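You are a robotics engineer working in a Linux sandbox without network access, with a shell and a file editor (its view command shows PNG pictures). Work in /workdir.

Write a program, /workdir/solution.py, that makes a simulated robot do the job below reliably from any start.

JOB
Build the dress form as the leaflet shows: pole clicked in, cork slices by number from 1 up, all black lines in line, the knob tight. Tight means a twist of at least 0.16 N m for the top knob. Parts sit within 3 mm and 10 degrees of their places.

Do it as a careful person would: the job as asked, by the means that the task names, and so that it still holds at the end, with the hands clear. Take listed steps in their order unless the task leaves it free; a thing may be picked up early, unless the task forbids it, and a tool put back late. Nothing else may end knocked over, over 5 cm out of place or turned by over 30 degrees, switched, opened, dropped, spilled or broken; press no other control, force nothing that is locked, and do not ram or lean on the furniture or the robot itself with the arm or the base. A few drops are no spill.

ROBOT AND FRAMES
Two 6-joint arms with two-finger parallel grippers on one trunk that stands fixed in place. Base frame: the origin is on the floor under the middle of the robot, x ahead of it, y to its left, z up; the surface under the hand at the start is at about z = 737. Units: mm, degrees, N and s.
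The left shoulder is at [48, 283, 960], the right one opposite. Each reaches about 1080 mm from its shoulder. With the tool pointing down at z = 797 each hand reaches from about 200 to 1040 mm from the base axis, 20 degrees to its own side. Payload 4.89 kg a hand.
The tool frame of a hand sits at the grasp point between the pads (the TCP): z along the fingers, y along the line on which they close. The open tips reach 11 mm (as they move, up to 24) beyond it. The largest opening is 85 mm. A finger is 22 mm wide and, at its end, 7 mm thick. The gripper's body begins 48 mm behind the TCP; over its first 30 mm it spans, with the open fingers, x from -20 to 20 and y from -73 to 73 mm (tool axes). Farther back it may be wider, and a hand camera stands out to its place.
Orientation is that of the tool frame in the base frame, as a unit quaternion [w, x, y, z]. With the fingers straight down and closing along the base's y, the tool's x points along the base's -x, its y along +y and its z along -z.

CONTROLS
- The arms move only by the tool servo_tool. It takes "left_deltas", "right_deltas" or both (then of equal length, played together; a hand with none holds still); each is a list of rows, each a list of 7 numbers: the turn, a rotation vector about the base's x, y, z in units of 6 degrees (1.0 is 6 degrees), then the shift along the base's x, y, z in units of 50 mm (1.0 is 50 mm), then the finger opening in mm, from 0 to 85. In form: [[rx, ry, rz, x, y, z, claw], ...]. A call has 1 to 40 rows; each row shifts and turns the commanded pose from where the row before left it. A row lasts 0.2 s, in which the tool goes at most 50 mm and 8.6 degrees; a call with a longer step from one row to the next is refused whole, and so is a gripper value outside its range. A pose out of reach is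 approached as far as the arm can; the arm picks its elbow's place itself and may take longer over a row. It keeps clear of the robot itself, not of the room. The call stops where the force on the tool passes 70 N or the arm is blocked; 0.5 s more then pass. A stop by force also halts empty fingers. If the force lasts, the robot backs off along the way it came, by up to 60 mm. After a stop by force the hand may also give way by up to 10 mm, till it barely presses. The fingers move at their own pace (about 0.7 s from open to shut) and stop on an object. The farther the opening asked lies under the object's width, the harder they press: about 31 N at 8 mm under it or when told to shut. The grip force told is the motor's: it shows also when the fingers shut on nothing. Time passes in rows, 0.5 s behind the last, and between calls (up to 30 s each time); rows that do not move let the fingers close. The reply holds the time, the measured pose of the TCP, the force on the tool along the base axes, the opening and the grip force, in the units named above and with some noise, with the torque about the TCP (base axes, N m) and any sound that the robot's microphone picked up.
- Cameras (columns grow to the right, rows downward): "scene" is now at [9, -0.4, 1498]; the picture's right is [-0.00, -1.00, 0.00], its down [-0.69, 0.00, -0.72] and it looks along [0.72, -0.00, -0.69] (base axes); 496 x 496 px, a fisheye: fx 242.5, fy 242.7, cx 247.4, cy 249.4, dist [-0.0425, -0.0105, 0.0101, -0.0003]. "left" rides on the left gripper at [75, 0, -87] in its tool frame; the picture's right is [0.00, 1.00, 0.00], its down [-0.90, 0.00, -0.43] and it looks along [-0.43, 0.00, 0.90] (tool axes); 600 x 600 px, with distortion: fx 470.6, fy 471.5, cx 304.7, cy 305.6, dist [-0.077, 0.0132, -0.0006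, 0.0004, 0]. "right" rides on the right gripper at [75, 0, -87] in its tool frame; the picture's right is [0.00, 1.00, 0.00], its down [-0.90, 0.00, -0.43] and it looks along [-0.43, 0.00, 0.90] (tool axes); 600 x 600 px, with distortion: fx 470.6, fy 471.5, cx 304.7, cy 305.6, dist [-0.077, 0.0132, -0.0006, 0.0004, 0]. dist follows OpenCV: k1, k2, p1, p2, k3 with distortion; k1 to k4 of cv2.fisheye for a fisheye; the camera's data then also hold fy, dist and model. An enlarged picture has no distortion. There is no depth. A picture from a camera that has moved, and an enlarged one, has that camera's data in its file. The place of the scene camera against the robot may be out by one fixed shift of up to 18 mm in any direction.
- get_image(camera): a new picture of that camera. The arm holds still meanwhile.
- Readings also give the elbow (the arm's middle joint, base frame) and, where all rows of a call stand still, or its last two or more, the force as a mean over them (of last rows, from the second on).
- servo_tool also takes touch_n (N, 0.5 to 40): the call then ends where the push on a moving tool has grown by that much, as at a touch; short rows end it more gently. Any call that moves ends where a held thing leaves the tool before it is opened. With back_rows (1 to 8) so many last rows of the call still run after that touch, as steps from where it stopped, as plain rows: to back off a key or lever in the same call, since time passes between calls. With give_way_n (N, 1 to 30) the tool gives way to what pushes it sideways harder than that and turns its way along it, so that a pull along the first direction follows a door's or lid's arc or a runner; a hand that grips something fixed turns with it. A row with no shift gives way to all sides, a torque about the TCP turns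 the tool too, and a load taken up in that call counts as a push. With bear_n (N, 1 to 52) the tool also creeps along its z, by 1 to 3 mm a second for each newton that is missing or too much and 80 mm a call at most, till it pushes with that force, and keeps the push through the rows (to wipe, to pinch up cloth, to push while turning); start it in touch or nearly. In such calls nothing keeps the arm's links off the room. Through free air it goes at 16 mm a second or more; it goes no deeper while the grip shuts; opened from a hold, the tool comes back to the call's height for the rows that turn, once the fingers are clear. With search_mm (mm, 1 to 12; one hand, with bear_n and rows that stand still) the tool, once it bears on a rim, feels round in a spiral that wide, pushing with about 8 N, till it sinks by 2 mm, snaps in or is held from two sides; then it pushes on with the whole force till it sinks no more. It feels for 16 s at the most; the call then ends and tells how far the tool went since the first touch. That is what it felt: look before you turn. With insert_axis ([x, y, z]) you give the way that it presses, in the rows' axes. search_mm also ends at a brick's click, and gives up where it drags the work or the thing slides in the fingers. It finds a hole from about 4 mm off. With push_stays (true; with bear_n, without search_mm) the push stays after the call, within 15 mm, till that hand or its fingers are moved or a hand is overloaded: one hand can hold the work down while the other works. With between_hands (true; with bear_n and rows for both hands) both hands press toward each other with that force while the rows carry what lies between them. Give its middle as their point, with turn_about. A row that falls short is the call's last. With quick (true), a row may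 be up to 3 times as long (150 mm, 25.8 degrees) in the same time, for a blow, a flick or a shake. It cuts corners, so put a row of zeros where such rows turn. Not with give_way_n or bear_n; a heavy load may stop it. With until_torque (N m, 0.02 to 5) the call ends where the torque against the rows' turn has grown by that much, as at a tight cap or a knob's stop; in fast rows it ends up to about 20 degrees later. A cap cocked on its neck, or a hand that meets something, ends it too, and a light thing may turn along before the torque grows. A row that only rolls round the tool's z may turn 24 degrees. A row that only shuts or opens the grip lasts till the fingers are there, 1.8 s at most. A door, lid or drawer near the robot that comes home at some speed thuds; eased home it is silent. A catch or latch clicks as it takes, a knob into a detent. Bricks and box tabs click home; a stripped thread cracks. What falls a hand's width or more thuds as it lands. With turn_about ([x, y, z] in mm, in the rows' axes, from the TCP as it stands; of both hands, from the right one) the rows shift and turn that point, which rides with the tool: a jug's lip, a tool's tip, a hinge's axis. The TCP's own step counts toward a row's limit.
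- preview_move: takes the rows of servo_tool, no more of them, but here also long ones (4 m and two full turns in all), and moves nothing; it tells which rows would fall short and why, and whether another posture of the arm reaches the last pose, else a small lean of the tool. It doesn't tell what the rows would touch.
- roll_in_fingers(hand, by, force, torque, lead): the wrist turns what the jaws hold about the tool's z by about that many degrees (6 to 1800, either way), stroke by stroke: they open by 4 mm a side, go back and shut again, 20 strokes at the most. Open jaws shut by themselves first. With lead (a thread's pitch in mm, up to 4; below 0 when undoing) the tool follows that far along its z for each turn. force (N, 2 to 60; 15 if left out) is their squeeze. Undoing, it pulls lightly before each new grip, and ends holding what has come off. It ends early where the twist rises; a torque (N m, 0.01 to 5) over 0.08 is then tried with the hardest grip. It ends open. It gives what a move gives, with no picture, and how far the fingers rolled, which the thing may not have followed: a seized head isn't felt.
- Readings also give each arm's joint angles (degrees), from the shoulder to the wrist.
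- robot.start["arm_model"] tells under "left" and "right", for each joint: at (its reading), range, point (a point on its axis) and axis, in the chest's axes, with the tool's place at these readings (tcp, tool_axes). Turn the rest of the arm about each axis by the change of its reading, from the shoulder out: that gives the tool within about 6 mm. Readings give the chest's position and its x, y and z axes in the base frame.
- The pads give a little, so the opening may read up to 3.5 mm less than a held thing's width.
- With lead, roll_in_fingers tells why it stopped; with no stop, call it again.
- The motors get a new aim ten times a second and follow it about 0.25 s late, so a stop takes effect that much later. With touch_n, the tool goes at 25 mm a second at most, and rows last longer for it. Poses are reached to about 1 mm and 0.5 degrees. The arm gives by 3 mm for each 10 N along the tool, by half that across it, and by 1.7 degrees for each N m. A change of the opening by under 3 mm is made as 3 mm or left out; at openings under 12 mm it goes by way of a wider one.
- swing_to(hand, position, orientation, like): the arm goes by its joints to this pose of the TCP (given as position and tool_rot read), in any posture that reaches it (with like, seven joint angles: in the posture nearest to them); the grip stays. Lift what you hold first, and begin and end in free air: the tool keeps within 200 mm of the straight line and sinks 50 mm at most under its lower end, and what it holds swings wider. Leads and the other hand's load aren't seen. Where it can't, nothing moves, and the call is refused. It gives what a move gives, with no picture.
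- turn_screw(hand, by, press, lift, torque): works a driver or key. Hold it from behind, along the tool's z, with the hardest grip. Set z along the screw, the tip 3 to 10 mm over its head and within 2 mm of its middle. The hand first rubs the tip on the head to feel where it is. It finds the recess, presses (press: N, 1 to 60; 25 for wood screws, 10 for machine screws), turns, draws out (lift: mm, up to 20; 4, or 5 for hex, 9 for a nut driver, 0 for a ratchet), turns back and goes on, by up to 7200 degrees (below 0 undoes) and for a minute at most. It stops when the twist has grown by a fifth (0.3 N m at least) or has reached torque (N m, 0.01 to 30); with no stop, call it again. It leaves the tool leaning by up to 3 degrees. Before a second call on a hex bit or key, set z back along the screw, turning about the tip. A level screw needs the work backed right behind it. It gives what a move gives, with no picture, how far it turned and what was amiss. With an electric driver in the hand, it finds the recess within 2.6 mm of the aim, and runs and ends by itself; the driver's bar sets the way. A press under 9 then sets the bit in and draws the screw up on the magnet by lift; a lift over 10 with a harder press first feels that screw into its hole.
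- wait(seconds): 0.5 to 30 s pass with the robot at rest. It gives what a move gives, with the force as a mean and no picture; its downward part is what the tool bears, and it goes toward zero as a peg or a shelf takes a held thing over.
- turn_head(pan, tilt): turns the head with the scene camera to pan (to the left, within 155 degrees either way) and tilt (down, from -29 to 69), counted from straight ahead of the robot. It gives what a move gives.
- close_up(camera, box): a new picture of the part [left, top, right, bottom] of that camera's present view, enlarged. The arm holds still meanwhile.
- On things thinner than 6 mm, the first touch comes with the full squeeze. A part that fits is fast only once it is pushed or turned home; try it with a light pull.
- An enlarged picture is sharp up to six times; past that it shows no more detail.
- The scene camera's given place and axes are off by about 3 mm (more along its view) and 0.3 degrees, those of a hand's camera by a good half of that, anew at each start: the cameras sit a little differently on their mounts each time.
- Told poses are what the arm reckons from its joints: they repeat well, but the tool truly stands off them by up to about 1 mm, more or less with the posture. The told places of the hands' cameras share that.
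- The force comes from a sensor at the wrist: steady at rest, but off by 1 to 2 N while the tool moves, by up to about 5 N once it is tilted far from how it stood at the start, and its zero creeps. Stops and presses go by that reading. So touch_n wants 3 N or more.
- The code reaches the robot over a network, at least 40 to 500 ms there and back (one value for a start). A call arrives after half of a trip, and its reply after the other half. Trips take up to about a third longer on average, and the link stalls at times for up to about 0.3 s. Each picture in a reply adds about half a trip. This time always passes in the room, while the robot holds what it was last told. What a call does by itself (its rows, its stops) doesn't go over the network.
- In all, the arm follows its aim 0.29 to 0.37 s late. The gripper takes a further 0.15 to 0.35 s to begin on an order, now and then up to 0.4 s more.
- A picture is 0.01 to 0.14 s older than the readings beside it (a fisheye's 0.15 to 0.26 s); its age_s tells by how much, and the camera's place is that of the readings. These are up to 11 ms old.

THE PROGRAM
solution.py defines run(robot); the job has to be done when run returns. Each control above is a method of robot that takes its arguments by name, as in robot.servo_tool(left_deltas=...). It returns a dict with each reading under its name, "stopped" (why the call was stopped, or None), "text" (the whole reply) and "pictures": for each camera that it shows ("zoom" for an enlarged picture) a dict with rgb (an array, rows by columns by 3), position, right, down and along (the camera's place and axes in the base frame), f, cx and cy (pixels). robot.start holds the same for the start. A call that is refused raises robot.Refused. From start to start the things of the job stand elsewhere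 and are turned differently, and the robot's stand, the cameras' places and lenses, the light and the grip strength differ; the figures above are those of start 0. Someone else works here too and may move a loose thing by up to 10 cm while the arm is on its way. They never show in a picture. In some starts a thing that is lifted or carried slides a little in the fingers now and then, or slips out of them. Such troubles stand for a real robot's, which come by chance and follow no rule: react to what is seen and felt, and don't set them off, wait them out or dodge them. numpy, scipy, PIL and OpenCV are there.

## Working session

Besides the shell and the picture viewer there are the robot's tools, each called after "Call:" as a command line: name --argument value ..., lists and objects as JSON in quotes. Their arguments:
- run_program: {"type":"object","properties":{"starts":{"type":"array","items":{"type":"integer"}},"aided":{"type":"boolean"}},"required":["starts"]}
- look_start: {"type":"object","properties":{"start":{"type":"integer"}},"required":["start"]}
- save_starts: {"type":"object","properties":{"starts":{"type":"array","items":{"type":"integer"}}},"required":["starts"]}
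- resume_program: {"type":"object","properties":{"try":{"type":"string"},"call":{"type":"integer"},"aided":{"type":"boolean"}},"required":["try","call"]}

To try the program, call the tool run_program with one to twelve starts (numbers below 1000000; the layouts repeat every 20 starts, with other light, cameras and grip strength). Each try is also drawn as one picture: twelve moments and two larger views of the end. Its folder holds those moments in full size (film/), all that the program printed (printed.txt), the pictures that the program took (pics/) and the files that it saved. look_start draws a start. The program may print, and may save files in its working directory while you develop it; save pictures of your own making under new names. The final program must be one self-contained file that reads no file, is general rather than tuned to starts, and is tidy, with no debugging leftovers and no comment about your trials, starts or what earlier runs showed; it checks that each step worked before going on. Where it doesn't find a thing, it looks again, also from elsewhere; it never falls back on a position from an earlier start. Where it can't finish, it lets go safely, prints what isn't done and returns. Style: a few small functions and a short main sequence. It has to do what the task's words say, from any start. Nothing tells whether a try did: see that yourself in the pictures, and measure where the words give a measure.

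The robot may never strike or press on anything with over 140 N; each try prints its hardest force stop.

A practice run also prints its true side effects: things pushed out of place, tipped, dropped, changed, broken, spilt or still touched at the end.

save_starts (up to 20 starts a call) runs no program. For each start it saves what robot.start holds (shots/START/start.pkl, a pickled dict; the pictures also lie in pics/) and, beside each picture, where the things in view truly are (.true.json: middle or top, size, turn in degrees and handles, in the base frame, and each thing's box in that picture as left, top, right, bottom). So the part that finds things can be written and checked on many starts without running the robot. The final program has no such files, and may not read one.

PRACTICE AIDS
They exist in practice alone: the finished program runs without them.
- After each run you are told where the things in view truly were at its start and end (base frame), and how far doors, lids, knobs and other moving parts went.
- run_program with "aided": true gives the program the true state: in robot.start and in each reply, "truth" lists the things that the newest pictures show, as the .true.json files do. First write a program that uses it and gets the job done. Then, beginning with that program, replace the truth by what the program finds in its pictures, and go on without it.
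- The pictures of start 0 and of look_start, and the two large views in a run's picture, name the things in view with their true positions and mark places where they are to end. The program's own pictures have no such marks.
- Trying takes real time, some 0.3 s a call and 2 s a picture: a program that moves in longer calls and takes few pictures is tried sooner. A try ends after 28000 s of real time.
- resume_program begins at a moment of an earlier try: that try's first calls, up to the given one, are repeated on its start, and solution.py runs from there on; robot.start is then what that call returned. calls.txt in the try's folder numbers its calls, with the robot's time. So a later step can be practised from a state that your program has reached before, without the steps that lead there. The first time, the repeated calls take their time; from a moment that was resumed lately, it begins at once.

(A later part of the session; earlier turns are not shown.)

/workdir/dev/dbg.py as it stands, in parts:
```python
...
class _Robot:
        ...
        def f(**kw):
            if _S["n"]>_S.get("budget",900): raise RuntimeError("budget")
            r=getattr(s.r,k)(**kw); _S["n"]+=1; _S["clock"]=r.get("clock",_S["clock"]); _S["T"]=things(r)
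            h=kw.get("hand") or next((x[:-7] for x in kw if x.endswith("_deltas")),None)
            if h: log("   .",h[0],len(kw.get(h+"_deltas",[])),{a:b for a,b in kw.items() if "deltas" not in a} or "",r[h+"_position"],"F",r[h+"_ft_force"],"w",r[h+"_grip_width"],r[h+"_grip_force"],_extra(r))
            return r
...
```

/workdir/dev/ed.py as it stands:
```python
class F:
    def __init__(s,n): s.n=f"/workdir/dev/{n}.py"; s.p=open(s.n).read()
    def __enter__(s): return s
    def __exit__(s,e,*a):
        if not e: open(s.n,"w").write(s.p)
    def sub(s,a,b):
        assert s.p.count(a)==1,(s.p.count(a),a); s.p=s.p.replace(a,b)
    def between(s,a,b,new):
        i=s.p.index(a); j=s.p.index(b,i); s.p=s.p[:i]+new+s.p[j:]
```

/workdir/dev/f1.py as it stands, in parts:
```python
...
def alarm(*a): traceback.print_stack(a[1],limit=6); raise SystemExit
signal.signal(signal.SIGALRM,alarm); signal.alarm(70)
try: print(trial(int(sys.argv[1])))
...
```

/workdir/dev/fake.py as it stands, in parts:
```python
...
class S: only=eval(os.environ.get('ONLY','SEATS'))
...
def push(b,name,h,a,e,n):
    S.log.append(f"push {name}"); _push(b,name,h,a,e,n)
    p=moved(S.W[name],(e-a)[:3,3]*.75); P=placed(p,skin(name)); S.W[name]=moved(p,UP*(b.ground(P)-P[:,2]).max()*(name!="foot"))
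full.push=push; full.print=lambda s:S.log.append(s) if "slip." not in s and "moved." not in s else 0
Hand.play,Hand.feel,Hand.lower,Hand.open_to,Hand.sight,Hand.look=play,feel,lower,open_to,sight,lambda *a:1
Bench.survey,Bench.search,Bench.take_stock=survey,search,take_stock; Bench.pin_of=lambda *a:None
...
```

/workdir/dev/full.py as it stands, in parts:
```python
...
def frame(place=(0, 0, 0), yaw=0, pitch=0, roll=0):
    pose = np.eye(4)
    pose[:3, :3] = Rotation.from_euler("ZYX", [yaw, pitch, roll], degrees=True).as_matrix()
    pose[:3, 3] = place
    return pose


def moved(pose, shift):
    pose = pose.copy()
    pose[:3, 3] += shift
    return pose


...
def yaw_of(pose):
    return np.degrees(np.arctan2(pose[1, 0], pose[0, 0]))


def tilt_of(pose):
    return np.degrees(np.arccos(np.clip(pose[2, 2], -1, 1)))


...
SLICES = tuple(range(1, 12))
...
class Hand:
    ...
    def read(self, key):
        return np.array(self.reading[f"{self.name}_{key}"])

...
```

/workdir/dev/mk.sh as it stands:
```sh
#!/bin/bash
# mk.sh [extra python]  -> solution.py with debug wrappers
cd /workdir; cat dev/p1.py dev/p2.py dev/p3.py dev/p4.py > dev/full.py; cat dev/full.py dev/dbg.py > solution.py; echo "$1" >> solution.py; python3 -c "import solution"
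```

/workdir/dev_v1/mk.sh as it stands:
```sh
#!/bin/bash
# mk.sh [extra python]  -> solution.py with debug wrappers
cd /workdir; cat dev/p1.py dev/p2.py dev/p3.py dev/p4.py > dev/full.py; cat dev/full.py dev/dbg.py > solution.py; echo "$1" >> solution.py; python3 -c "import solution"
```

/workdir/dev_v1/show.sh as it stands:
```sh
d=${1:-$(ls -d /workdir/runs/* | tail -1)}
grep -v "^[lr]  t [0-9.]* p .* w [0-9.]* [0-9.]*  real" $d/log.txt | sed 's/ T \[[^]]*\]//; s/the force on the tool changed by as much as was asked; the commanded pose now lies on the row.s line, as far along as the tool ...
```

```bash
cd /workdir; sed -i 's/signal.alarm(70)/signal.alarm(int(os.environ.get("T",70)))/' dev/f1.py; T=20 timeout 200 python3 dev/f1.py 9 300 2>/dev/null | head -24; sed -n 160,200p runs/021_start49/log.txt | cut -c1-170; ls runs/021_start49 runs/021_start49/film | head -30
```

```text
0 mount pole
0 take pole right [ 711. -315.  845.] [174.  45. 180.] w14/44
0 mount collar
0 take collar left [775. 416. 780.] [ -9. -54. 180.] w32/50
1 mount 1
1 take 1 right [ 634. -126.  772.] [ 90. -54. 180.] w58/76
2 mount 2
2 shift 2 [842. 369. 750.] [-97.  -0. -21.]
2 nudge 2
3 shift 2 [850. 325. 749.] [-97.  -0. -21.]
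3 nudge 2
3 shift 2 [850. 370. 749.] [-97.  -0. -21.]
4 nudge 2
4 shift 2 [842. 325. 749.] [-97.  -0. -21.]
4 nudge 2
5 shift 2 [850. 370. 749.] [-97.  -0. -21.]
5 nudge 2
6 shift 2 [842. 325. 749.] [-97.  -0. -21.]
6 nudge 2
7 shift 2 [850. 370. 749.] [-97.  -0. -21.]
7 nudge 2
8 shift 2 [842. 325. 749.] [-97.  -0. -21.]
8 nudge 2
11 shift 2 [850. 370. 749.] [-97.  -0. -21.]
125   277   448    . r 3  [666.0, -21.3, 885.4] F [2.2, -2.1, -0.2] w 71.8 0.0 
126   279   449    . r 2  [662.9, -15.0, 892.2] F [1.6, -2.0, -1.1] w 85.0 0.1 
127   279   450   FIT check_seated 1 0.74 [670.9  43.9 820.4] [-96.2   0.    0. ] moved [ 1.7 -1.2 -0.2] 
127   279   450 MOUNT 2
127   279   450 SHIFT 2
127   279   450 NUDGE 2
127   279   451 PUSH left:None 2 [846.8 434.3 776. ] [-10. -40. 180.] [836.4 375.2 776. ] [-10. -40. 180.] 6
128   285   453    . r 20  [400.4, -299.8, 1300.0] F [0.4, -0.4, -0.5] w 85.0 0.0 
129   291   457    . l 27  [801.7, 442.7, 830.7] F [-1.0, -0.1, -1.3] w 0.0 26.0 
130   295   460    . l 11 {'touch_n': 5} [846.7, 434.6, 776.2] F [-1.5, 0.2, -1.2] w 0.0 25.5 
131   298   464    . l 10 {'touch_n': 6} [839.3, 386.1, 775.7] F [-1.1, -0.9, -1.0] w 0.0 26.0 stopped in row 10 (left hand): the force on the tool changed by as much as 
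132   299   465    . l 3  [796.3, 404.3, 829.2] F [-0.8, 0.4, -1.7] w 0.0 25.6 
132   299   465 SURVEY
133   306   469    . l 27  [399.6, 298.5, 1300.4] F [0.2, -0.5, 0.7] w 0.0 25.4 
136   306   471 SEARCH 2
137   310   473    . l 13  [853.9, 335.7, 1080.2] F [-0.4, -0.3, 1.3] w 85.0 0.1 
138   310   474   FIT search 2 0.94 [882.  334.3 744.6] [-105.    -0.1   -0.2] moved [2.  4.3 0.1] 
138   310   474 SHIFT 2
138   310   474 TAKE 2 left [884.5 333.7 768.3] [-105.    0. -180.] w58/76
139   314   476    . l 11  [884.7, 333.8, 837.3] F [-0.3, -0.5, 0.6] w 76.3 0.1 
140   314   477   FIT take 2 0.96 [882.  334.7 745. ] [-105.1   -0.3   -0.2] moved [-0.   0.3  0.4] 
141   315   478    . l 2  [884.9, 333.9, 813.8] F [0.0, 0.0, 1.1] w 76.3 0.0 
142   318   479    . l 8 {'touch_n': 7} [885.2, 333.7, 768.4] F [-0.1, 0.2, 1.1] w 76.3 0.0 
143   320   481    . l 1  [885.3, 333.7, 768.6] F [-0.2, -0.6, 1.0] w 57.0 32.0 
144   322   482    . l 2  [884.7, 334.5, 813.3] F [-0.3, 0.2, 0.2] w 57.0 31.4 
144   322   482 SET_DOWN left:2 [0. 0. 0.]
145   324   484    . l 8  [780.7, 371.7, 818.2] F [0.2, 0.4, 0.5] w 57.0 31.5 
146   327   487    . l 7 {'touch_n': 4} [781.0, 371.6, 778.7] F [-0.9, -0.2, 3.3] w 57.0 32.1 stopped in row 7 (left hand): the force on the tool changed by as much as wa
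147   328   488    . l 1  [781.0, 371.6, 778.7] F [-0.4, 0.3, 1.5] w 57.0 31.8 
148   330   489    . l 1  [781.0, 371.6, 778.6] F [-0.5, 0.1, 2.0] w 70.7 0.0 
149   331   490    . l 3  [781.1, 372.0, 848.6] F [-0.4, 0.2, 0.3] w 70.7 0.0 
149   331   490 SURVEY
150   335   492    . l 17  [399.6, 300.1, 1299.6] F [0.2, 0.0, 0.5] w 70.7 0.0 
153   335   494 SEARCH 2
154   339   496    . l 11  [762.2, 369.9, 1079.3] F [-0.9, -0.4, 0.8] w 84.7 0.2 
155   339   497   FIT search 2 0.93 [778.5 369.9 755.1] [-50.1   0.3  -0.2] moved [-11.5  -6.1   0.5] 
155   339   497 TAKE 2 left [776.  376.9 779. ] [-50.1 -54.  180. ] w58/76
156   346   500    . l 24  [739.5, 419.2, 820.9] F [-0.7, 0.3, 0.8] w 75.9 0.0 
157   346   501   FIT take 2 0.89 [777.5 371.4 754.5] [-49.9   0.4   0.2] moved [-1.1  1.6 -0. ] 
158   347   502    . l 2  [751.5, 406.5, 805.0] F [-1.7, 0.2, 0.3] w 75.9 0.1 
159   350   503    . l 7 {'touch_n': 7} [775.3, 378.5, 779.4] F [-1.3, 0.2, 1.1] w 75.9 0.0 
runs/021_start49:
calls.txt
film
film.png
fits.pkl
log.txt
pics
printed.txt
solution.py

runs/021_start49/film:
00_0s.png
01_40s.png
02_94s.png
03_120s.png
04_160s.png
05_232s.png
06_291s.png
07_414s.png
08_522s.png
09_650s.png
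10_928s.png
11_1036s.png
```

```bash
cd /workdir/dev && cat > /tmp/e.py <<'E'
from ed import F
with F("p1") as f:
    f.sub("""    return [180] if name in SLICES else {"collar": [90], "neck": [90], "knob": [90, 130, 163]}.get(name, [])
""","""    if name in SLICES:
        return [180]
    return {"collar": [90], "neck": [90], "knob": [90, 130, 163]}.get(name, [])
""")
E
PYTHONPATH=. python3 /tmp/e.py; python3 - <<'E'
s=open('/workdir/dev/fake.py').read()
s=s.replace("""    p=moved(S.W[name],(e-a)[:3,3]*.75); P=""","""    p=moved(S.W[name],(e-a)[:3,3]*.75)
    if tilt_of(p)<45: p=frame(p[:3,3],yaw_of(p))
    P=""")
open('/workdir/dev/fake.py','w').write(s)
E
cd ..; dev/mk.sh; timeout 200 python3 dev/fake.py "[9,29]" v; cat dev/dbg.py | head -60
```

```text
9 ok 19s rows 1685 takes 17 push 2
29 ok 51s rows 2135 takes 21 slip pole (90, 0); slip pole (90, 90); push 2; moved knob
2 of 2


# ======== debug wrappers
import warnings; warnings.simplefilter("ignore")
import builtins, json, time, pickle, sys
np.set_printoptions(suppress=True,linewidth=200,legacy="1.25")
_SIZES=[(92,58),(90,58),(86,56),(76,50),(65,44),(68,46),(75,53),(79,57),(84,57),(93,52),(93,42)]
def things(r):
    T={}
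    for t in r.get("truth",[]):
        n=t["name"].split()[-1]
        try:
            if n=="slice": n=_SIZES.index(tuple(int(v) for v in t["size"][:2]))+1
            T[{"piece":"neck"}.get(n,n)]=(np.array(t["centre"],float),t["yaw"],t["tilt"])
        except Exception: pass
    return T
_S={"T":{},"n":0,"clock":0,"t0":time.time()}
def log(*a):
    with open("log.txt","a") as f: builtins.print(f"{_S['n']:3d} {_S['clock']:5.0f} {time.time()-_S['t0']:5.0f}",*a,file=f)
def print(*a): log("PRINT",*a); builtins.print(*a)
_KNOWN=("clock","_position","_tool_rot","_ft_force","_wrist_torque","_grip_width","_grip_force","_joint angles","_elbow","chest ","head pan","joints allow","mean force")
def _extra(r): return " | ".join(l for l in r["text"].split("\n") if not any(k in l.split(":")[0] for k in _KNOWN))[:260]
def _p(p): return f"{p[:3,3].round(1)} {Rotation.from_matrix(p[:3,:3]).as_euler('ZYX',degrees=True).round(1)}"
class _Robot:
    def __init__(s,r): s.r=r; s.start=r.start; s.Refused=r.Refused
    def __getattr__(s,k):
        def f(**kw):
            if _S["n"]>_S.get("budget",900): raise RuntimeError("budget")
            r=getattr(s.r,k)(**kw); _S["n"]+=1; _S["clock"]=r.get("clock",_S["clock"]); _S["T"]=things(r)
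            h=kw.get("hand") or next((x[:-7] for x in kw if x.endswith("_deltas")),None)
            if h: log("   .",h[0],len(kw.get(h+"_deltas",[])),{a:b for a,b in kw.items() if "deltas" not in a} or "",r[h+"_position"],"F",r[h+"_ft_force"],"w",r[h+"_grip_width"],r[h+"_grip_force"],_extra(r))
            return r
        return f
_fit=View.fit
def _fit2(s,name,g,*a):
    sc,p=_fit(s,name,g,*a); who=sys._getframe(2).f_code.co_name; who={'inspect':'search','second_look':'take'}.get(who,who)
    if len(g)==1 or sc>sure_score(name,p)-.08:
        e=""; t=_S["T"].get({"pin":"pole","pole end":"pole"}.get(name,name))
        if t: e=f"err {(placed(p,(body(name).min(0)+body(name).max(0))/2)-t[0]).round(1)} yaw {wrapped(yaw_of(p)-t[1]):.1f} tilt {tilt_of(p):.1f}/{t[2]}"
        log("  FIT",who,name,"%.2f"%sc,_p(p),"moved",(p-g[0])[:3,3].round(1),e)
    with open("fits.pkl","ab") as f: pickle.dump((_S["n"],who,name,sc,p,s.eye,g[:1],a),f)
    return sc,p
View.fit=_fit2
def _wrap(name,owner=None):
    f=getattr(owner,name) if owner else globals()[name]
    def g(*a,**k):
        d=[_p(x) if isinstance(x,np.ndarray) and x.shape==(4,4) else x.name+":"+str(x.load) if isinstance(x,Hand) else f"{x.hand.name} {_p(x.pose)} w{x.width:.0f}/{x.opening:.0f}" if isinstance(x,Grip) else x for x in a[:2 if name=='search' else 9] if not isinstance(x,Bench)]
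        log(name.upper(),*d)
        try: r=f(*a,**k)
        except Trouble as t: log("  !!",name,t); raise
        if name in("lower","calibrate"): log("  ->",name,round(r,1))
        if name=="trace_pole" and "pole" in a[0].parts: p=a[0].parts["pole"]; log("  POLE",_p(p),middle_of("pole",p).round(1),round(tilt_of(p),1),_S["T"].get("pole"))
        if name=="take_stock": b=a[0]; log("  STOCK table",b.table,"scene",b.scene_error.round(1),[h.camera_error.round(1) for h in b.hands])
        return r
    if owner: setattr(owner,name,g)
    else: globals()[name]=g
for _n in "mount take set_down push nudge shift seat_pole press_home thread screw_on".split(): _wrap(_n)
for _n in "survey search take_stock calibrate trace_pole".split(): _wrap(_n,Bench)
_wrap("lower",Hand)
_run=run
```

Call:
run_program --starts '[52,53,54,55,56,57,58,59,69,64,66,60]'

```text
start 52: the program ran to its end; ended at 1062 s after 427 calls; force stops 0; side effects: none; picture: runs/023_start52/film.png
truly, at the start (base frame, mm): form foot middle [687.0, 154.0, 760.0], turned -86.0 degrees; wooden collar middle [604.0, 629.0, 758.0], turned -74.0 degrees; cork slice middle [672.0, -6.0, 758.0], turned -79.0 degrees; cork slice middle [742.0, 449.0, 758.0], turned -93.0 degrees; cork slice middle [527.0, -117.0, 758.0], turned -70.0 degrees; cork slice middle [526.0, 226.0, 755.0], turned -3.0 degrees; cork slice middle [463.0, 463.0, 756.0], turned 18.0 degrees; cork slice middle [547.0, 5.0, 758.0], turned 32.0 degrees; cork slice middle [647.0, -157.0, 758.0], turned -95.0 degrees; cork slice middle [670.0, 308.0, 758.0], turned 4.0 degrees; cork slice middle [773.0, 2.0, 758.0], turned -75.0 degrees; cork slice middle [590.0, 452.0, 758.0], turned -16.0 degrees; cork slice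 middle [751.0, 318.0, 758.0], turned -79.0 degrees; neck piece middle [570.0, 587.0, 753.0], turned -179.0 degrees; flat pole middle [796.0, -186.0, 884.0], turned -85.0 degrees; top knob middle [605.0, -234.0, 761.0], turned -59.0 degrees
truly, at the end (base frame, mm): form foot middle [687.0, 154.0, 760.0], turned -86.0 degrees; wooden collar middle [688.0, 154.0, 798.0], turned -86.0 degrees; cork slice middle [690.0, 154.0, 823.0], turned -86.0 degrees; cork slice middle [690.0, 154.0, 839.0], turned -86.0 degrees; cork slice middle [690.0, 154.0, 855.0], turned -86.0 degrees; cork slice middle [688.0, 154.0, 871.0], turned -86.0 degrees; cork slice middle [687.0, 154.0, 887.0], turned -86.0 degrees; cork slice middle [686.0, 154.0, 903.0], turned -86.0 degrees; cork slice middle [684.0, 154.0, 919.0], turned -86.0 degrees; cork slice middle [682.0, 154.0, 935.0], turned -86.0 degrees; cork slice middle [683.0, 154.0, 951.0], turned -86.0 degrees; cork slice middle [686.0, 154.0, 967.0], turned -86.0 degrees; cork slice middle [688.0, 154.0, 983.0], turned -86.0 degrees; neck piece middle [688.0, 154.0, 1002.0], turned -85.0 degrees; top knob middle [687.0, 154.0, 1027.0], turned -54.0 degrees

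start 53: the program ran to its end; ended at 1042 s after 408 calls; force stops 0; side effects: none; picture: runs/023_start53/film.png
truly, at the start (base frame, mm): form foot middle [744.0, 85.0, 756.0], turned -85.0 degrees; wooden collar middle [566.0, 532.0, 752.0], turned -170.0 degrees; cork slice middle [725.0, -65.0, 754.0], turned -76.0 degrees; cork slice middle [826.0, 477.0, 754.0], turned -15.0 degrees; cork slice middle [613.0, -180.0, 754.0], turned -146.0 degrees; cork slice middle [578.0, 237.0, 754.0], turned -83.0 degrees; cork slice middle [522.0, 420.0, 754.0], turned -107.0 degrees; cork slice middle [581.0, -41.0, 754.0], turned 51.0 degrees; cork slice middle [788.0, -228.0, 754.0], turned -118.0 degrees; cork slice middle [709.0, 227.0, 754.0], turned 175.0 degrees; cork slice middle [825.0, -53.0, 754.0], turned -72.0 degrees; cork slice middle [637.0, 400.0, 754.0], turned -179.0 degrees; cork slice middle [807.0, 264.0, 754.0], turned -78.0 degrees; neck piece middle [601.0, 566.0, 747.0], turned 43.0 degrees; flat pole middle [858.0, -240.0, 881.0], turned -82.0 degrees; top knob middle [676.0, -281.0, 758.0], turned -130.0 degrees
truly, at the end (base frame, mm): form foot middle [744.0, 85.0, 756.0], turned -85.0 degrees; wooden collar middle [744.0, 85.0, 794.0], turned 95.0 degrees; cork slice middle [747.0, 85.0, 820.0], turned -85.0 degrees; cork slice middle [747.0, 85.0, 836.0], turned -85.0 degrees; cork slice middle [747.0, 85.0, 852.0], turned -85.0 degrees; cork slice middle [745.0, 85.0, 868.0], turned -86.0 degrees; cork slice middle [744.0, 85.0, 884.0], turned -85.0 degrees; cork slice middle [742.0, 85.0, 900.0], turned -85.0 degrees; cork slice middle [741.0, 84.0, 916.0], turned -85.0 degrees; cork slice middle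 [740.0, 84.0, 931.0], turned -85.0 degrees; cork slice middle [740.0, 84.0, 947.0], turned -85.0 degrees; cork slice middle [742.0, 85.0, 963.0], turned -85.0 degrees; cork slice middle [745.0, 85.0, 979.0], turned -85.0 degrees; neck piece middle [744.0, 85.0, 998.0], turned -85.0 degrees; top knob middle [744.0, 85.0, 1024.0], turned 144.0 degrees

start 54: the program ran to its end; ended at 1121 s after 374 calls; force stops 0; side effects: none; picture: runs/023_start54/film.png
truly, at the start (base frame, mm): form foot middle [798.0, 43.0, 753.0], turned -92.0 degrees; wooden collar middle [782.0, 525.0, 751.0], turned -60.0 degrees; cork slice middle [762.0, -87.0, 751.0], turned 17.0 degrees; cork slice middle [926.0, 365.0, 751.0], turned -4.0 degrees; cork slice middle [639.0, -205.0, 751.0], turned -138.0 degrees; cork slice middle [644.0, 199.0, 751.0], turned 154.0 degrees; cork slice middle [647.0, 324.0, 751.0], turned -38.0 degrees; cork slice middle [621.0, -84.0, 749.0], turned 72.0 degrees; cork slice middle [776.0, -220.0, 751.0], turned -47.0 degrees; cork slice middle [791.0, 210.0, 751.0], turned -88.0 degrees; cork slice middle [891.0, -109.0, 751.0], turned -81.0 degrees; cork slice middle [786.0, 347.0, 751.0], turned 68.0 degrees; cork slice middle [904.0, 208.0, 751.0], turned -85.0 degrees; neck piece middle [687.0, 440.0, 754.0], turned 144.0 degrees; flat pole middle [894.0, -298.0, 877.0], turned -91.0 degrees; top knob middle [660.0, -329.0, 755.0], turned 117.0 degrees
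truly, at the end (base frame, mm): form foot middle [798.0, 43.0, 753.0], turned -92.0 degrees; wooden collar middle [798.0, 43.0, 791.0], turned 87.0 degrees; cork slice middle [800.0, 43.0, 817.0], turned -92.0 degrees; cork slice middle [801.0, 43.0, 833.0], turned -92.0 degrees; cork slice middle [800.0, 43.0, 848.0], turned -92.0 degrees; cork slice middle [798.0, 43.0, 864.0], turned -92.0 degrees; cork slice middle [797.0, 44.0, 880.0], turned -92.0 degrees; cork slice middle [796.0, 43.0, 896.0], turned -92.0 degrees; cork slice middle [794.0, 43.0, 912.0], turned -93.0 degrees; cork slice middle [793.0, 44.0, 928.0], turned -93.0 degrees; cork slice middle [793.0, 44.0, 944.0], turned -93.0 degrees; cork slice middle [796.0, 44.0, 960.0], turned -92.0 degrees; cork slice middle [798.0, 43.0, 976.0], turned -92.0 degrees; neck piece middle [798.0, 43.0, 995.0], turned -92.0 degrees; top knob middle [798.0, 43.0, 1020.0], turned 24.0 degrees
Trouble with the knob: the fingers missed the knob.

start 55: the program ran to its end; ended at 1019 s after 435 calls; force stops 0; side effects: none; picture: runs/023_start55/film.png
truly, at the start (base frame, mm): form foot middle [751.0, 61.0, 769.0], turned -90.0 degrees; wooden collar middle [583.0, 498.0, 764.0], turned 2.0 degrees; cork slice middle [728.0, -101.0, 766.0], turned -30.0 degrees; cork slice middle [802.0, 358.0, 766.0], turned -92.0 degrees; cork slice middle [619.0, -213.0, 766.0], turned -88.0 degrees; cork slice middle [574.0, 136.0, 766.0], turned -140.0 degrees; cork slice middle [611.0, 306.0, 766.0], turned -29.0 degrees; cork slice middle [610.0, -82.0, 766.0], turned 54.0 degrees; cork slice middle [735.0, -226.0, 766.0], turned -106.0 degrees; cork slice middle [703.0, 214.0, 766.0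], turned -81.0 degrees; cork slice middle [846.0, -88.0, 766.0], turned -74.0 degrees; cork slice middle [728.0, 349.0, 766.0], turned 99.0 degrees; cork slice middle [815.0, 227.0, 766.0], turned -78.0 degrees; neck piece middle [649.0, 492.0, 759.0], turned -56.0 degrees; flat pole middle [875.0, -275.0, 893.0], turned -84.0 degrees; top knob middle [714.0, -330.0, 770.0], turned -84.0 degrees
truly, at the end (base frame, mm): form foot middle [751.0, 61.0, 769.0], turned -91.0 degrees; wooden collar middle [751.0, 62.0, 806.0], turned -90.0 degrees; cork slice middle [754.0, 61.0, 832.0], turned -91.0 degrees; cork slice middle [753.0, 62.0, 848.0], turned -91.0 degrees; cork slice middle [753.0, 62.0, 864.0], turned -90.0 degrees; cork slice middle [752.0, 62.0, 880.0], turned -91.0 degrees; cork slice middle [750.0, 61.0, 896.0], turned -91.0 degrees; cork slice middle [749.0, 61.0, 912.0], turned -90.0 degrees; cork slice middle [747.0, 61.0, 928.0], turned -90.0 degrees; cork slice middle [746.0, 62.0, 944.0], turned -90.0 degrees; cork slice middle [746.0, 62.0, 960.0], turned -90.0 degrees; cork slice middle [749.0, 61.0, 976.0], turned -91.0 degrees; cork slice middle [751.0, 62.0, 992.0], turned -91.0 degrees; neck piece middle [751.0, 61.0, 1011.0], turned 90.0 degrees; top knob middle [751.0, 61.0, 1036.0], turned -174.0 degrees
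Trouble with slice 11: it slipped out of the fingers.

start 56: the program ran to its end; ended at 961 s after 381 calls; force stops 0; side effects: none; picture: runs/023_start56/film.png
truly, at the start (base frame, mm): form foot middle [709.0, 2.0, 767.0], turned -102.0 degrees; wooden collar middle [716.0, 410.0, 775.0], turned 125.0 degrees; cork slice middle [692.0, -143.0, 765.0], turned 21.0 degrees; cork slice middle [833.0, 353.0, 765.0], turned -3.0 degrees; cork slice middle [542.0, -303.0, 765.0], turned 179.0 degrees; cork slice middle [601.0, 150.0, 765.0], turned 162.0 degrees; cork slice middle [569.0, 281.0, 764.0], turned 99.0 degrees; cork slice middle [561.0, -100.0, 765.0], turned -129.0 degrees; cork slice middle [678.0, -273.0, 765.0], turned -20.0 degrees; cork slice middle [733.0, 156.0, 765.0], turned 173.0 degrees; cork slice middle [807.0, -163.0, 765.0], turned -85.0 degrees; cork slice middle [706.0, 262.0, 765.0], turned -179.0 degrees; cork slice middle [831.0, 152.0, 765.0], turned -89.0 degrees; neck piece middle [620.0, 384.0, 768.0], turned -86.0 degrees; flat pole middle [799.0, -352.0, 891.0], turned -95.0 degrees; top knob middle [628.0, -347.0, 769.0], turned -170.0 degrees
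truly, at the end (base frame, mm): form foot middle [709.0, 2.0, 767.0], turned -102.0 degrees; wooden collar middle [709.0, 2.0, 805.0], turned -102.0 degrees; cork slice middle [711.0, 2.0, 831.0], turned -102.0 degrees; cork slice middle [711.0, 2.0, 847.0], turned -102.0 degrees; cork slice middle [711.0, 2.0, 863.0], turned -102.0 degrees; cork slice middle [709.0, 3.0, 878.0], turned -102.0 degrees; cork slice middle [708.0, 3.0, 894.0], turned -102.0 degrees; cork slice middle [707.0, 2.0, 910.0], turned -102.0 degrees; cork slice middle [705.0, 3.0, 926.0], turned -102.0 degrees; cork slice middle [705.0, 3.0, 942.0], turned -102.0 degrees; cork slice middle [705.0, 3.0, 958.0], turned -102.0 degrees; cork slice middle [707.0, 3.0, 974.0], turned -102.0 degrees; cork slice middle [709.0, 2.0, 990.0], turned -102.0 degrees; neck piece middle [709.0, 2.0, 1009.0], turned 78.0 degrees; top knob middle [709.0, 2.0, 1034.0], turned 176.0 degrees

start 57: the program ran to its end; ended at 988 s after 406 calls; force stops 0; side effects: none; picture: runs/023_start57/film.png
truly, at the start (base frame, mm): form foot middle [821.0, 35.0, 767.0], turned -88.0 degrees; wooden collar middle [863.0, 418.0, 775.0], turned -1.0 degrees; cork slice middle [794.0, -130.0, 765.0], turned -85.0 degrees; cork slice middle [966.0, 352.0, 764.0], turned 49.0 degrees; cork slice middle [683.0, -259.0, 765.0], turned -88.0 degrees; cork slice middle [655.0, 175.0, 765.0], turned 43.0 degrees; cork slice middle [644.0, 416.0, 765.0], turned -36.0 degrees; cork slice middle [635.0, -123.0, 765.0], turned -69.0 degrees; cork slice middle [806.0, -241.0, 765.0], turned 69.0 degrees; cork slice middle [798.0, 182.0, 765.0], turned -86.0 degrees; cork slice middle [895.0, -133.0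, 765.0], turned -81.0 degrees; cork slice middle [800.0, 315.0, 765.0], turned -94.0 degrees; cork slice middle [911.0, 184.0, 765.0], turned -83.0 degrees; neck piece middle [721.0, 464.0, 758.0], turned -42.0 degrees; flat pole middle [899.0, -322.0, 891.0], turned -91.0 degrees; top knob middle [705.0, -348.0, 769.0], turned -91.0 degrees
truly, at the end (base frame, mm): form foot middle [791.0, 35.0, 767.0], turned -89.0 degrees; wooden collar middle [792.0, 35.0, 805.0], turned 91.0 degrees; cork slice middle [794.0, 35.0, 831.0], turned -88.0 degrees; cork slice middle [794.0, 34.0, 846.0], turned -89.0 degrees; cork slice middle [794.0, 35.0, 862.0], turned -88.0 degrees; cork slice middle [792.0, 35.0, 878.0], turned -88.0 degrees; cork slice middle [791.0, 35.0, 894.0], turned -88.0 degrees; cork slice middle [789.0, 35.0, 910.0], turned -89.0 degrees; cork slice middle [788.0, 34.0, 926.0], turned -89.0 degrees; cork slice middle [787.0, 34.0, 942.0], turned -89.0 degrees; cork slice middle [786.0, 35.0, 958.0], turned -89.0 degrees; cork slice middle [790.0, 34.0, 974.0], turned -89.0 degrees; cork slice middle [791.0, 35.0, 990.0], turned -89.0 degrees; neck piece middle [791.0, 35.0, 1009.0], turned 92.0 degrees; top knob middle [791.0, 35.0, 1034.0], turned 179.0 degrees
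Trouble with slice 10: slice 10 is not where it was expected.

start 58: the program ran to its end; ended at 906 s after 380 calls; force stops 0; side effects: none; picture: runs/023_start58/film.png
truly, at the start (base frame, mm): form foot middle [702.0, 23.0, 769.0], turned -86.0 degrees; wooden collar middle [670.0, 490.0, 767.0], turned 179.0 degrees; cork slice middle [691.0, -146.0, 767.0], turned -81.0 degrees; cork slice middle [843.0, 373.0, 764.0], turned 179.0 degrees; cork slice middle [561.0, -260.0, 767.0], turned -23.0 degrees; cork slice middle [543.0, 163.0, 767.0], turned 67.0 degrees; cork slice middle [521.0, 335.0, 767.0], turned 6.0 degrees; cork slice middle [571.0, -113.0, 767.0], turned -73.0 degrees; cork slice middle [692.0, -278.0, 767.0], turned -95.0 degrees; cork slice middle [666.0, 169.0, 767.0], turned -84.0 degrees; cork slice middle [792.0, -141.0, 767.0], turned -77.0 degrees; cork slice middle [662.0, 301.0, 767.0], turned -92.0 degrees; cork slice middle [779.0, 175.0, 767.0], turned -81.0 degrees; neck piece middle [616.0, 461.0, 760.0], turned 66.0 degrees; flat pole middle [810.0, -330.0, 893.0], turned -87.0 degrees; top knob middle [659.0, -354.0, 771.0], turned 113.0 degrees
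truly, at the end (base frame, mm): form foot middle [702.0, 23.0, 769.0], turned -86.0 degrees; wooden collar middle [703.0, 23.0, 807.0], turned 94.0 degrees; cork slice middle [705.0, 24.0, 833.0], turned -86.0 degrees; cork slice middle [705.0, 23.0, 849.0], turned -86.0 degrees; cork slice middle [705.0, 24.0, 865.0], turned -86.0 degrees; cork slice middle [703.0, 24.0, 881.0], turned -86.0 degrees; cork slice middle [702.0, 23.0, 897.0], turned -86.0 degrees; cork slice middle [701.0, 23.0, 913.0], turned -86.0 degrees; cork slice middle [699.0, 23.0, 928.0], turned -86.0 degrees; cork slice middle [698.0, 23.0, 944.0], turned -87.0 degrees; cork slice middle [698.0, 23.0, 960.0], turned -87.0 degrees; cork slice middle [700.0, 23.0, 976.0], turned -86.0 degrees; cork slice middle [703.0, 23.0, 992.0], turned -86.0 degrees; neck piece middle [703.0, 23.0, 1011.0], turned -86.0 degrees; top knob middle [702.0, 23.0, 1036.0], turned 117.0 degrees

start 59: the program ran to its end; ended at 966 s after 355 calls; force stops 0; side effects: none; picture: runs/023_start59/film.png
truly, at the start (base frame, mm): form foot middle [716.0, 134.0, 750.0], turned -83.0 degrees; wooden collar middle [597.0, 588.0, 748.0], turned 44.0 degrees; cork slice middle [665.0, 2.0, 748.0], turned -1.0 degrees; cork slice middle [763.0, 490.0, 748.0], turned -44.0 degrees; cork slice middle [564.0, -100.0, 748.0], turned 122.0 degrees; cork slice middle [485.0, 242.0, 746.0], turned 172.0 degrees; cork slice middle [522.0, 368.0, 748.0], turned 91.0 degrees; cork slice middle [571.0, 5.0, 748.0], turned 115.0 degrees; cork slice middle [715.0, -192.0, 748.0], turned -7.0 degrees; cork slice middle [671.0, 275.0, 748.0], turned 20.0 degrees; cork slice middle [786.0, -11.0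, 748.0], turned -74.0 degrees; cork slice middle [634.0, 425.0, 748.0], turned -89.0 degrees; cork slice middle [758.0, 305.0, 748.0], turned -78.0 degrees; neck piece middle [522.0, 499.0, 751.0], turned -114.0 degrees; flat pole middle [814.0, -198.0, 874.0], turned -84.0 degrees; top knob middle [630.0, -250.0, 752.0], turned 73.0 degrees
truly, at the end (base frame, mm): form foot middle [716.0, 134.0, 750.0], turned -83.0 degrees; wooden collar middle [716.0, 134.0, 788.0], turned -83.0 degrees; cork slice middle [718.0, 135.0, 814.0], turned -82.0 degrees; cork slice middle [718.0, 135.0, 830.0], turned -82.0 degrees; cork slice middle [718.0, 135.0, 846.0], turned -82.0 degrees; cork slice middle [716.0, 135.0, 862.0], turned -82.0 degrees; cork slice middle [715.0, 135.0, 877.0], turned -82.0 degrees; cork slice middle [714.0, 134.0, 893.0], turned -82.0 degrees; cork slice middle [712.0, 134.0, 909.0], turned -82.0 degrees; cork slice middle [711.0, 134.0, 925.0], turned -82.0 degrees; cork slice middle [711.0, 134.0, 941.0], turned -82.0 degrees; cork slice middle [714.0, 134.0, 957.0], turned -82.0 degrees; cork slice middle [716.0, 134.0, 973.0], turned -82.0 degrees; neck piece middle [716.0, 134.0, 992.0], turned 97.0 degrees; top knob middle [716.0, 134.0, 1017.0], turned 81.0 degrees

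start 69: the program ran to its end; ended at 1026 s after 404 calls; force stops 0; side effects: none; picture: runs/023_start69/film.png
truly, at the start (base frame, mm): form foot middle [670.0, 45.0, 758.0], turned -96.0 degrees; wooden collar middle [785.0, 416.0, 766.0], turned 171.0 degrees; cork slice middle [636.0, -116.0, 756.0], turned -90.0 degrees; cork slice middle [846.0, 370.0, 755.0], turned -97.0 degrees; cork slice middle [483.0, -199.0, 756.0], turned 68.0 degrees; cork slice middle [537.0, 168.0, 756.0], turned -140.0 degrees; cork slice middle [540.0, 398.0, 756.0], turned 32.0 degrees; cork slice middle [462.0, -91.0, 753.0], turned -22.0 degrees; cork slice middle [590.0, -267.0, 756.0], turned -148.0 degrees; cork slice middle [660.0, 199.0, 756.0], turned -93.0 degrees; cork slice middle [736.0, -127.0, 756.0], turned -86.0 degrees; cork slice middle [690.0, 321.0, 756.0], turned 176.0 degrees; cork slice middle [773.0, 188.0, 756.0], turned -90.0 degrees; neck piece middle [703.0, 388.0, 759.0], turned -141.0 degrees; flat pole middle [725.0, -316.0, 882.0], turned -96.0 degrees; top knob middle [556.0, -335.0, 760.0], turned -96.0 degrees
truly, at the end (base frame, mm): form foot middle [670.0, 45.0, 758.0], turned -96.0 degrees; wooden collar middle [671.0, 45.0, 796.0], turned 84.0 degrees; cork slice middle [673.0, 44.0, 822.0], turned -96.0 degrees; cork slice middle [673.0, 45.0, 838.0], turned -95.0 degrees; cork slice middle [673.0, 44.0, 853.0], turned -96.0 degrees; cork slice middle [671.0, 45.0, 869.0], turned -96.0 degrees; cork slice middle [669.0, 45.0, 885.0], turned -95.0 degrees; cork slice middle [669.0, 44.0, 901.0], turned -95.0 degrees; cork slice middle [667.0, 45.0, 917.0], turned -96.0 degrees; cork slice middle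 [666.0, 46.0, 933.0], turned -96.0 degrees; cork slice middle [665.0, 45.0, 949.0], turned -96.0 degrees; cork slice middle [669.0, 45.0, 965.0], turned -96.0 degrees; cork slice middle [671.0, 45.0, 981.0], turned -96.0 degrees; neck piece middle [670.0, 44.0, 1000.0], turned 84.0 degrees; top knob middle [670.0, 45.0, 1025.0], turned -101.0 degrees
Trouble with slice 3: slice 3 is not where it was expected.

start 64: the program ran to its end; ended at 921 s after 390 calls; force stops 0; side effects: none; picture: runs/023_start64/film.png
truly, at the start (base frame, mm): form foot middle [767.0, -7.0, 752.0], turned -89.0 degrees; wooden collar middle [651.0, 431.0, 750.0], turned 120.0 degrees; cork slice middle [809.0, -154.0, 750.0], turned -80.0 degrees; cork slice middle [884.0, 301.0, 750.0], turned -94.0 degrees; cork slice middle [647.0, -270.0, 748.0], turned -79.0 degrees; cork slice middle [616.0, 134.0, 748.0], turned -107.0 degrees; cork slice middle [629.0, 314.0, 750.0], turned -177.0 degrees; cork slice middle [658.0, -146.0, 750.0], turned 125.0 degrees; cork slice middle [846.0, -247.0, 750.0], turned 177.0 degrees; cork slice middle [765.0, 150.0, 750.0], turned -116.0 degrees; cork slice middle [910.0, -147.0, 750.0], turned -76.0 degrees; cork slice middle [772.0, 293.0, 750.0], turned -91.0 degrees; cork slice middle [892.0, 169.0, 750.0], turned -80.0 degrees; neck piece middle [647.0, 380.0, 753.0], turned 4.0 degrees; flat pole middle [932.0, -335.0, 876.0], turned -86.0 degrees; top knob middle [768.0, -383.0, 754.0], turned -86.0 degrees
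truly, at the end (base frame, mm): form foot middle [767.0, -7.0, 752.0], turned -89.0 degrees; wooden collar middle [767.0, -7.0, 790.0], turned 91.0 degrees; cork slice middle [769.0, -7.0, 816.0], turned -89.0 degrees; cork slice middle [769.0, -7.0, 832.0], turned -89.0 degrees; cork slice middle [769.0, -7.0, 848.0], turned -89.0 degrees; cork slice middle [767.0, -7.0, 864.0], turned -89.0 degrees; cork slice middle [766.0, -7.0, 880.0], turned -89.0 degrees; cork slice middle [765.0, -7.0, 895.0], turned -89.0 degrees; cork slice middle [763.0, -7.0, 911.0], turned -89.0 degrees; cork slice middle [762.0, -7.0, 927.0], turned -89.0 degrees; cork slice middle [762.0, -7.0, 943.0], turned -89.0 degrees; cork slice middle [764.0, -7.0, 959.0], turned -89.0 degrees; cork slice middle [767.0, -7.0, 975.0], turned -89.0 degrees; neck piece middle [766.0, -7.0, 994.0], turned 91.0 degrees; top knob middle [767.0, -7.0, 1019.0], turned -80.0 degrees

start 66: the program ran to its end; ended at 994 s after 382 calls; force stops 0; side effects: none; picture: runs/023_start66/film.png
truly, at the start (base frame, mm): form foot middle [765.0, 9.0, 767.0], turned -91.0 degrees; wooden collar middle [827.0, 410.0, 775.0], turned -24.0 degrees; cork slice middle [733.0, -143.0, 765.0], turned -90.0 degrees; cork slice middle [936.0, 366.0, 765.0], turned 32.0 degrees; cork slice middle [574.0, -261.0, 765.0], turned 44.0 degrees; cork slice middle [653.0, 166.0, 765.0], turned 26.0 degrees; cork slice middle [674.0, 280.0, 765.0], turned -50.0 degrees; cork slice middle [622.0, -133.0, 765.0], turned -90.0 degrees; cork slice middle [715.0, -274.0, 765.0], turned -104.0 degrees; cork slice middle [757.0, 171.0, 765.0], turned -93.0 degrees; cork slice middle [834.0,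 -154.0, 765.0], turned -86.0 degrees; cork slice middle [773.0, 303.0, 765.0], turned -101.0 degrees; cork slice middle [870.0, 160.0, 765.0], turned -90.0 degrees; neck piece middle [809.0, 463.0, 758.0], turned 81.0 degrees; flat pole middle [823.0, -344.0, 891.0], turned -96.0 degrees; top knob middle [661.0, -344.0, 768.0], turned 21.0 degrees
truly, at the end (base frame, mm): form foot middle [765.0, 9.0, 767.0], turned -91.0 degrees; wooden collar middle [764.0, 8.0, 805.0], turned -90.0 degrees; cork slice middle [767.0, 8.0, 830.0], turned -90.0 degrees; cork slice middle [767.0, 8.0, 846.0], turned -91.0 degrees; cork slice middle [767.0, 8.0, 862.0], turned -91.0 degrees; cork slice middle [766.0, 8.0, 878.0], turned -90.0 degrees; cork slice middle [764.0, 9.0, 894.0], turned -90.0 degrees; cork slice middle [764.0, 8.0, 910.0], turned -91.0 degrees; cork slice middle [761.0, 8.0, 926.0], turned -91.0 degrees; cork slice middle [760.0, 9.0, 942.0], turned -91.0 degrees; cork slice middle [760.0, 9.0, 958.0], turned -91.0 degrees; cork slice middle [763.0, 8.0, 974.0], turned -90.0 degrees; cork slice middle [765.0, 9.0, 990.0], turned -91.0 degrees; neck piece middle [764.0, 8.0, 1009.0], turned -90.0 degrees; top knob middle [765.0, 9.0, 1034.0], turned 23.0 degrees
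Trouble with slice 9: it slipped out of the fingers.
Trouble with slice 11: it slipped out of the fingers.

start 60: the program ran to its end; ended at 928 s after 360 calls; force stops 0; side effects: none; picture: runs/023_start60/film.png
truly, at the start (base frame, mm): form foot middle [753.0, -29.0, 761.0], turned -82.0 degrees; wooden collar middle [685.0, 342.0, 769.0], turned -61.0 degrees; cork slice middle [732.0, -191.0, 759.0], turned -82.0 degrees; cork slice middle [823.0, 260.0, 759.0], turned -96.0 degrees; cork slice middle [569.0, -346.0, 758.0], turned 132.0 degrees; cork slice middle [564.0, 75.0, 759.0], turned -148.0 degrees; cork slice middle [568.0, 318.0, 759.0], turned 106.0 degrees; cork slice middle [621.0, -149.0, 759.0], turned -62.0 degrees; cork slice middle [731.0, -323.0, 759.0], turned -96.0 degrees; cork slice middle [682.0, 109.0, 759.0], turned 162.0 degrees; cork slice middle [832.0, -188.0, 759.0], turned -78.0 degrees; cork slice middle [692.0, 258.0, 759.0], turned 25.0 degrees; cork slice middle [825.0, 129.0, 759.0], turned -82.0 degrees; neck piece middle [695.0, 442.0, 752.0], turned -31.0 degrees; flat pole middle [847.0, -377.0, 885.0], turned -88.0 degrees; top knob middle [683.0, -419.0, 763.0], turned -88.0 degrees
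truly, at the end (base frame, mm): form foot middle [753.0, -29.0, 761.0], turned -82.0 degrees; wooden collar middle [753.0, -30.0, 799.0], turned 98.0 degrees; cork slice middle [756.0, -29.0, 825.0], turned -82.0 degrees; cork slice middle [755.0, -29.0, 841.0], turned -82.0 degrees; cork slice middle [755.0, -29.0, 857.0], turned -82.0 degrees; cork slice middle [753.0, -29.0, 872.0], turned -82.0 degrees; cork slice middle [753.0, -29.0, 888.0], turned -82.0 degrees; cork slice middle [752.0, -30.0, 904.0], turned -82.0 degrees; cork slice middle [749.0, -30.0, 920.0], turned -82.0 degrees; cork slice middle [748.0, -30.0, 936.0], turned -83.0 degrees; cork slice middle [748.0, -30.0, 952.0], turned -83.0 degrees; cork slice middle [751.0, -30.0, 968.0], turned -82.0 degrees; cork slice middle [753.0, -29.0, 984.0], turned -82.0 degrees; neck piece middle [753.0, -30.0, 1003.0], turned -82.0 degrees; top knob middle [753.0, -29.0, 1028.0], turned -80.0 degrees
Trouble with the collar: the fingers missed the collar.
```

```bash
cd /workdir; rm -rf dev_v4; mkdir dev_v4; cp dev/p?.py dev/full.py dev_v4/; for s in 52 53 54 55 56 57 58 59 69 64 66 60; do echo -n "$s: "; grep -c "snap\|click" runs/023_start$s/log.txt | tr '\n' ' '; grep "'lead'" runs/023_start$s/log.txt | sed 's/.*w [0-9. ]*//' | cut -c1-200 | tail -1; done; grep -B9 -A6 "PRINT" runs/023_start54/log.txt | cut -c1-190; grep -B9 -A8 "PRINT" runs/023_start60/log.txt | cut -c1-190
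```

```text
52: 1 fingers rolled: 181.0 | strokes: 4 | stopped: the twist at the wrist rose to the torque asked for
53: 1 fingers rolled: 181.0 | strokes: 4 | stopped: the twist at the wrist rose to the torque asked for
54: 1 fingers rolled: 181.0 | strokes: 4 | stopped: the twist at the wrist rose to the torque asked for
55: 1 fingers rolled: 181.0 | strokes: 4 | stopped: the twist at the wrist rose to the torque asked for
56: 1 fingers rolled: 228.0 | strokes: 4 | stopped: the twist at the wrist rose to the torque asked for
57: 1 fingers rolled: 181.0 | strokes: 4 | stopped: the twist at the wrist rose to the torque asked for
58: 1 fingers rolled: 246.0 | strokes: 4 | stopped: the twist at the wrist rose to the torque asked for
59: 1 fingers rolled: 181.0 | strokes: 4 | stopped: the twist at the wrist rose to the torque asked for
69: 1 fingers rolled: 226.0 | strokes: 4 | stopped: the twist at the wrist rose to the torque asked for
64: 1 fingers rolled: 234.0 | strokes: 4 | stopped: the twist at the wrist rose to the torque asked for
66: 1 fingers rolled: 230.0 | strokes: 4 | stopped: the twist at the wrist rose to the torque asked for
60: 1 fingers rolled: 202.0 | strokes: 4 | stopped: the twist at the wrist rose to the torque asked for
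324   850   881    . r 13  [661.1, -330.5, 842.1] F [-0.2, 1.0, 0.5] w 45.2 0.0 
325   850   882   FIT take knob 0.80 [ 660.2 -329.3  743.4] [0.4 0.  0. ] moved [-1.3  0.2 -0.3] 
326   852   883    . r 2  [660.2, -329.5, 817.9] F [0.0, 0.9, 0.9] w 45.2 0.0 
327   855   884    . r 8 {'touch_n': 7} [660.4, -329.4, 771.9] F [0.0, 0.6, 0.3] w 45.2 0.1 
328   857   885    . r 1  [660.4, -329.4, 772.0] F [0.1, 0.8, 0.7] w 0.0 23.7 
329   859   886    . r 1  [660.4, -329.4, 772.0] F [0.3, 0.5, 0.1] w 45.2 0.0 
330   861   887    . r 3  [660.5, -329.2, 841.4] F [0.0, 0.4, -0.1] w 45.2 0.1 
330   861   887   !! take the fingers missed the knob
330   861   887   !! shift the fingers missed the knob
330   861   887 PRINT Trouble with the knob: the fingers missed the knob.
330   861   887 SURVEY
331   865   889    . r 13  [399.0, -301.1, 1300.7] F [0.5, 0.3, 1.1] w 45.2 0.0 
334   865   892 SEARCH knob
335   871   893    . r 10  [719.5, -318.0, 1068.5] F [-0.4, 0.5, 0.1] w 85.2 0.0 
336   871   894   FIT search knob 0.75 [ 741.3 -310.3  741.5] [1.3 0.  0. ] moved [-8.7 -0.3 -2.1] 
336   871   894 SHIFT knob
 89   199   361 TAKE collar left [689.6 332.3 784.5] [119.2 -54.  180. ] w32/50
 90   206   366    . l 24  [718.3, 283.2, 826.3] F [0.8, 0.2, 1.3] w 50.3 0.0 
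 91   206   366   FIT take collar 0.90 [685.5 341.7 751.6] [119.   0.   0.] moved [ 1.   0.4 -1. ] 
 92   208   368    . l 2  [708.4, 300.5, 810.7] F [0.5, 0.2, 1.7] w 50.3 0.1 
 93   210   369    . l 7 {'touch_n': 7} [690.5, 332.7, 784.3] F [0.3, 0.2, 1.7] w 50.3 0.0 
 94   212   371    . l 1  [690.6, 332.7, 784.3] F [0.3, 0.0, 1.8] w 0.0 29.1 
 95   214   371    . l 1  [690.6, 332.7, 784.3] F [0.0, 0.1, 1.7] w 50.3 0.1 
 96   215   372    . l 3  [717.7, 282.9, 825.5] F [-0.2, -0.2, 1.5] w 50.3 0.0 
 96   215   372   !! take the fingers missed the collar
 96   215   372 PRINT Trouble with the collar: the fingers missed the collar.
 97   220   375    . l 16  [690.7, -38.5, 874.8] F [-1.3, -1.1, 0.2] w 85.2 0.1 
 98   220   376   FIT check_seated collar 0.19 [749.6 -29.9 785. ] [-85.1   0.    0. ] moved [-0.9  0.1  2.4] 
 98   220   376 SURVEY
 99   227   379    . l 29  [400.0, 300.2, 1299.0] F [0.5, -0.3, 0.2] w 85.2 0.0 
102   227   381 SEARCH collar
103   230   383    . l 8  [614.9, 289.7, 1077.7] F [-0.3, 0.0, 0.4] w 85.2 0.2 
104   230   384   FIT search collar 0.85 [622.1 292.1 752.4] [122.9   0.    0. ] moved [-21.9  -5.9  -0.1] 
105   236   387    . l 20  [754.1, -55.8, 1072.3] F [0.1, -1.1, 0.0] w 85.2 0.0 
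```

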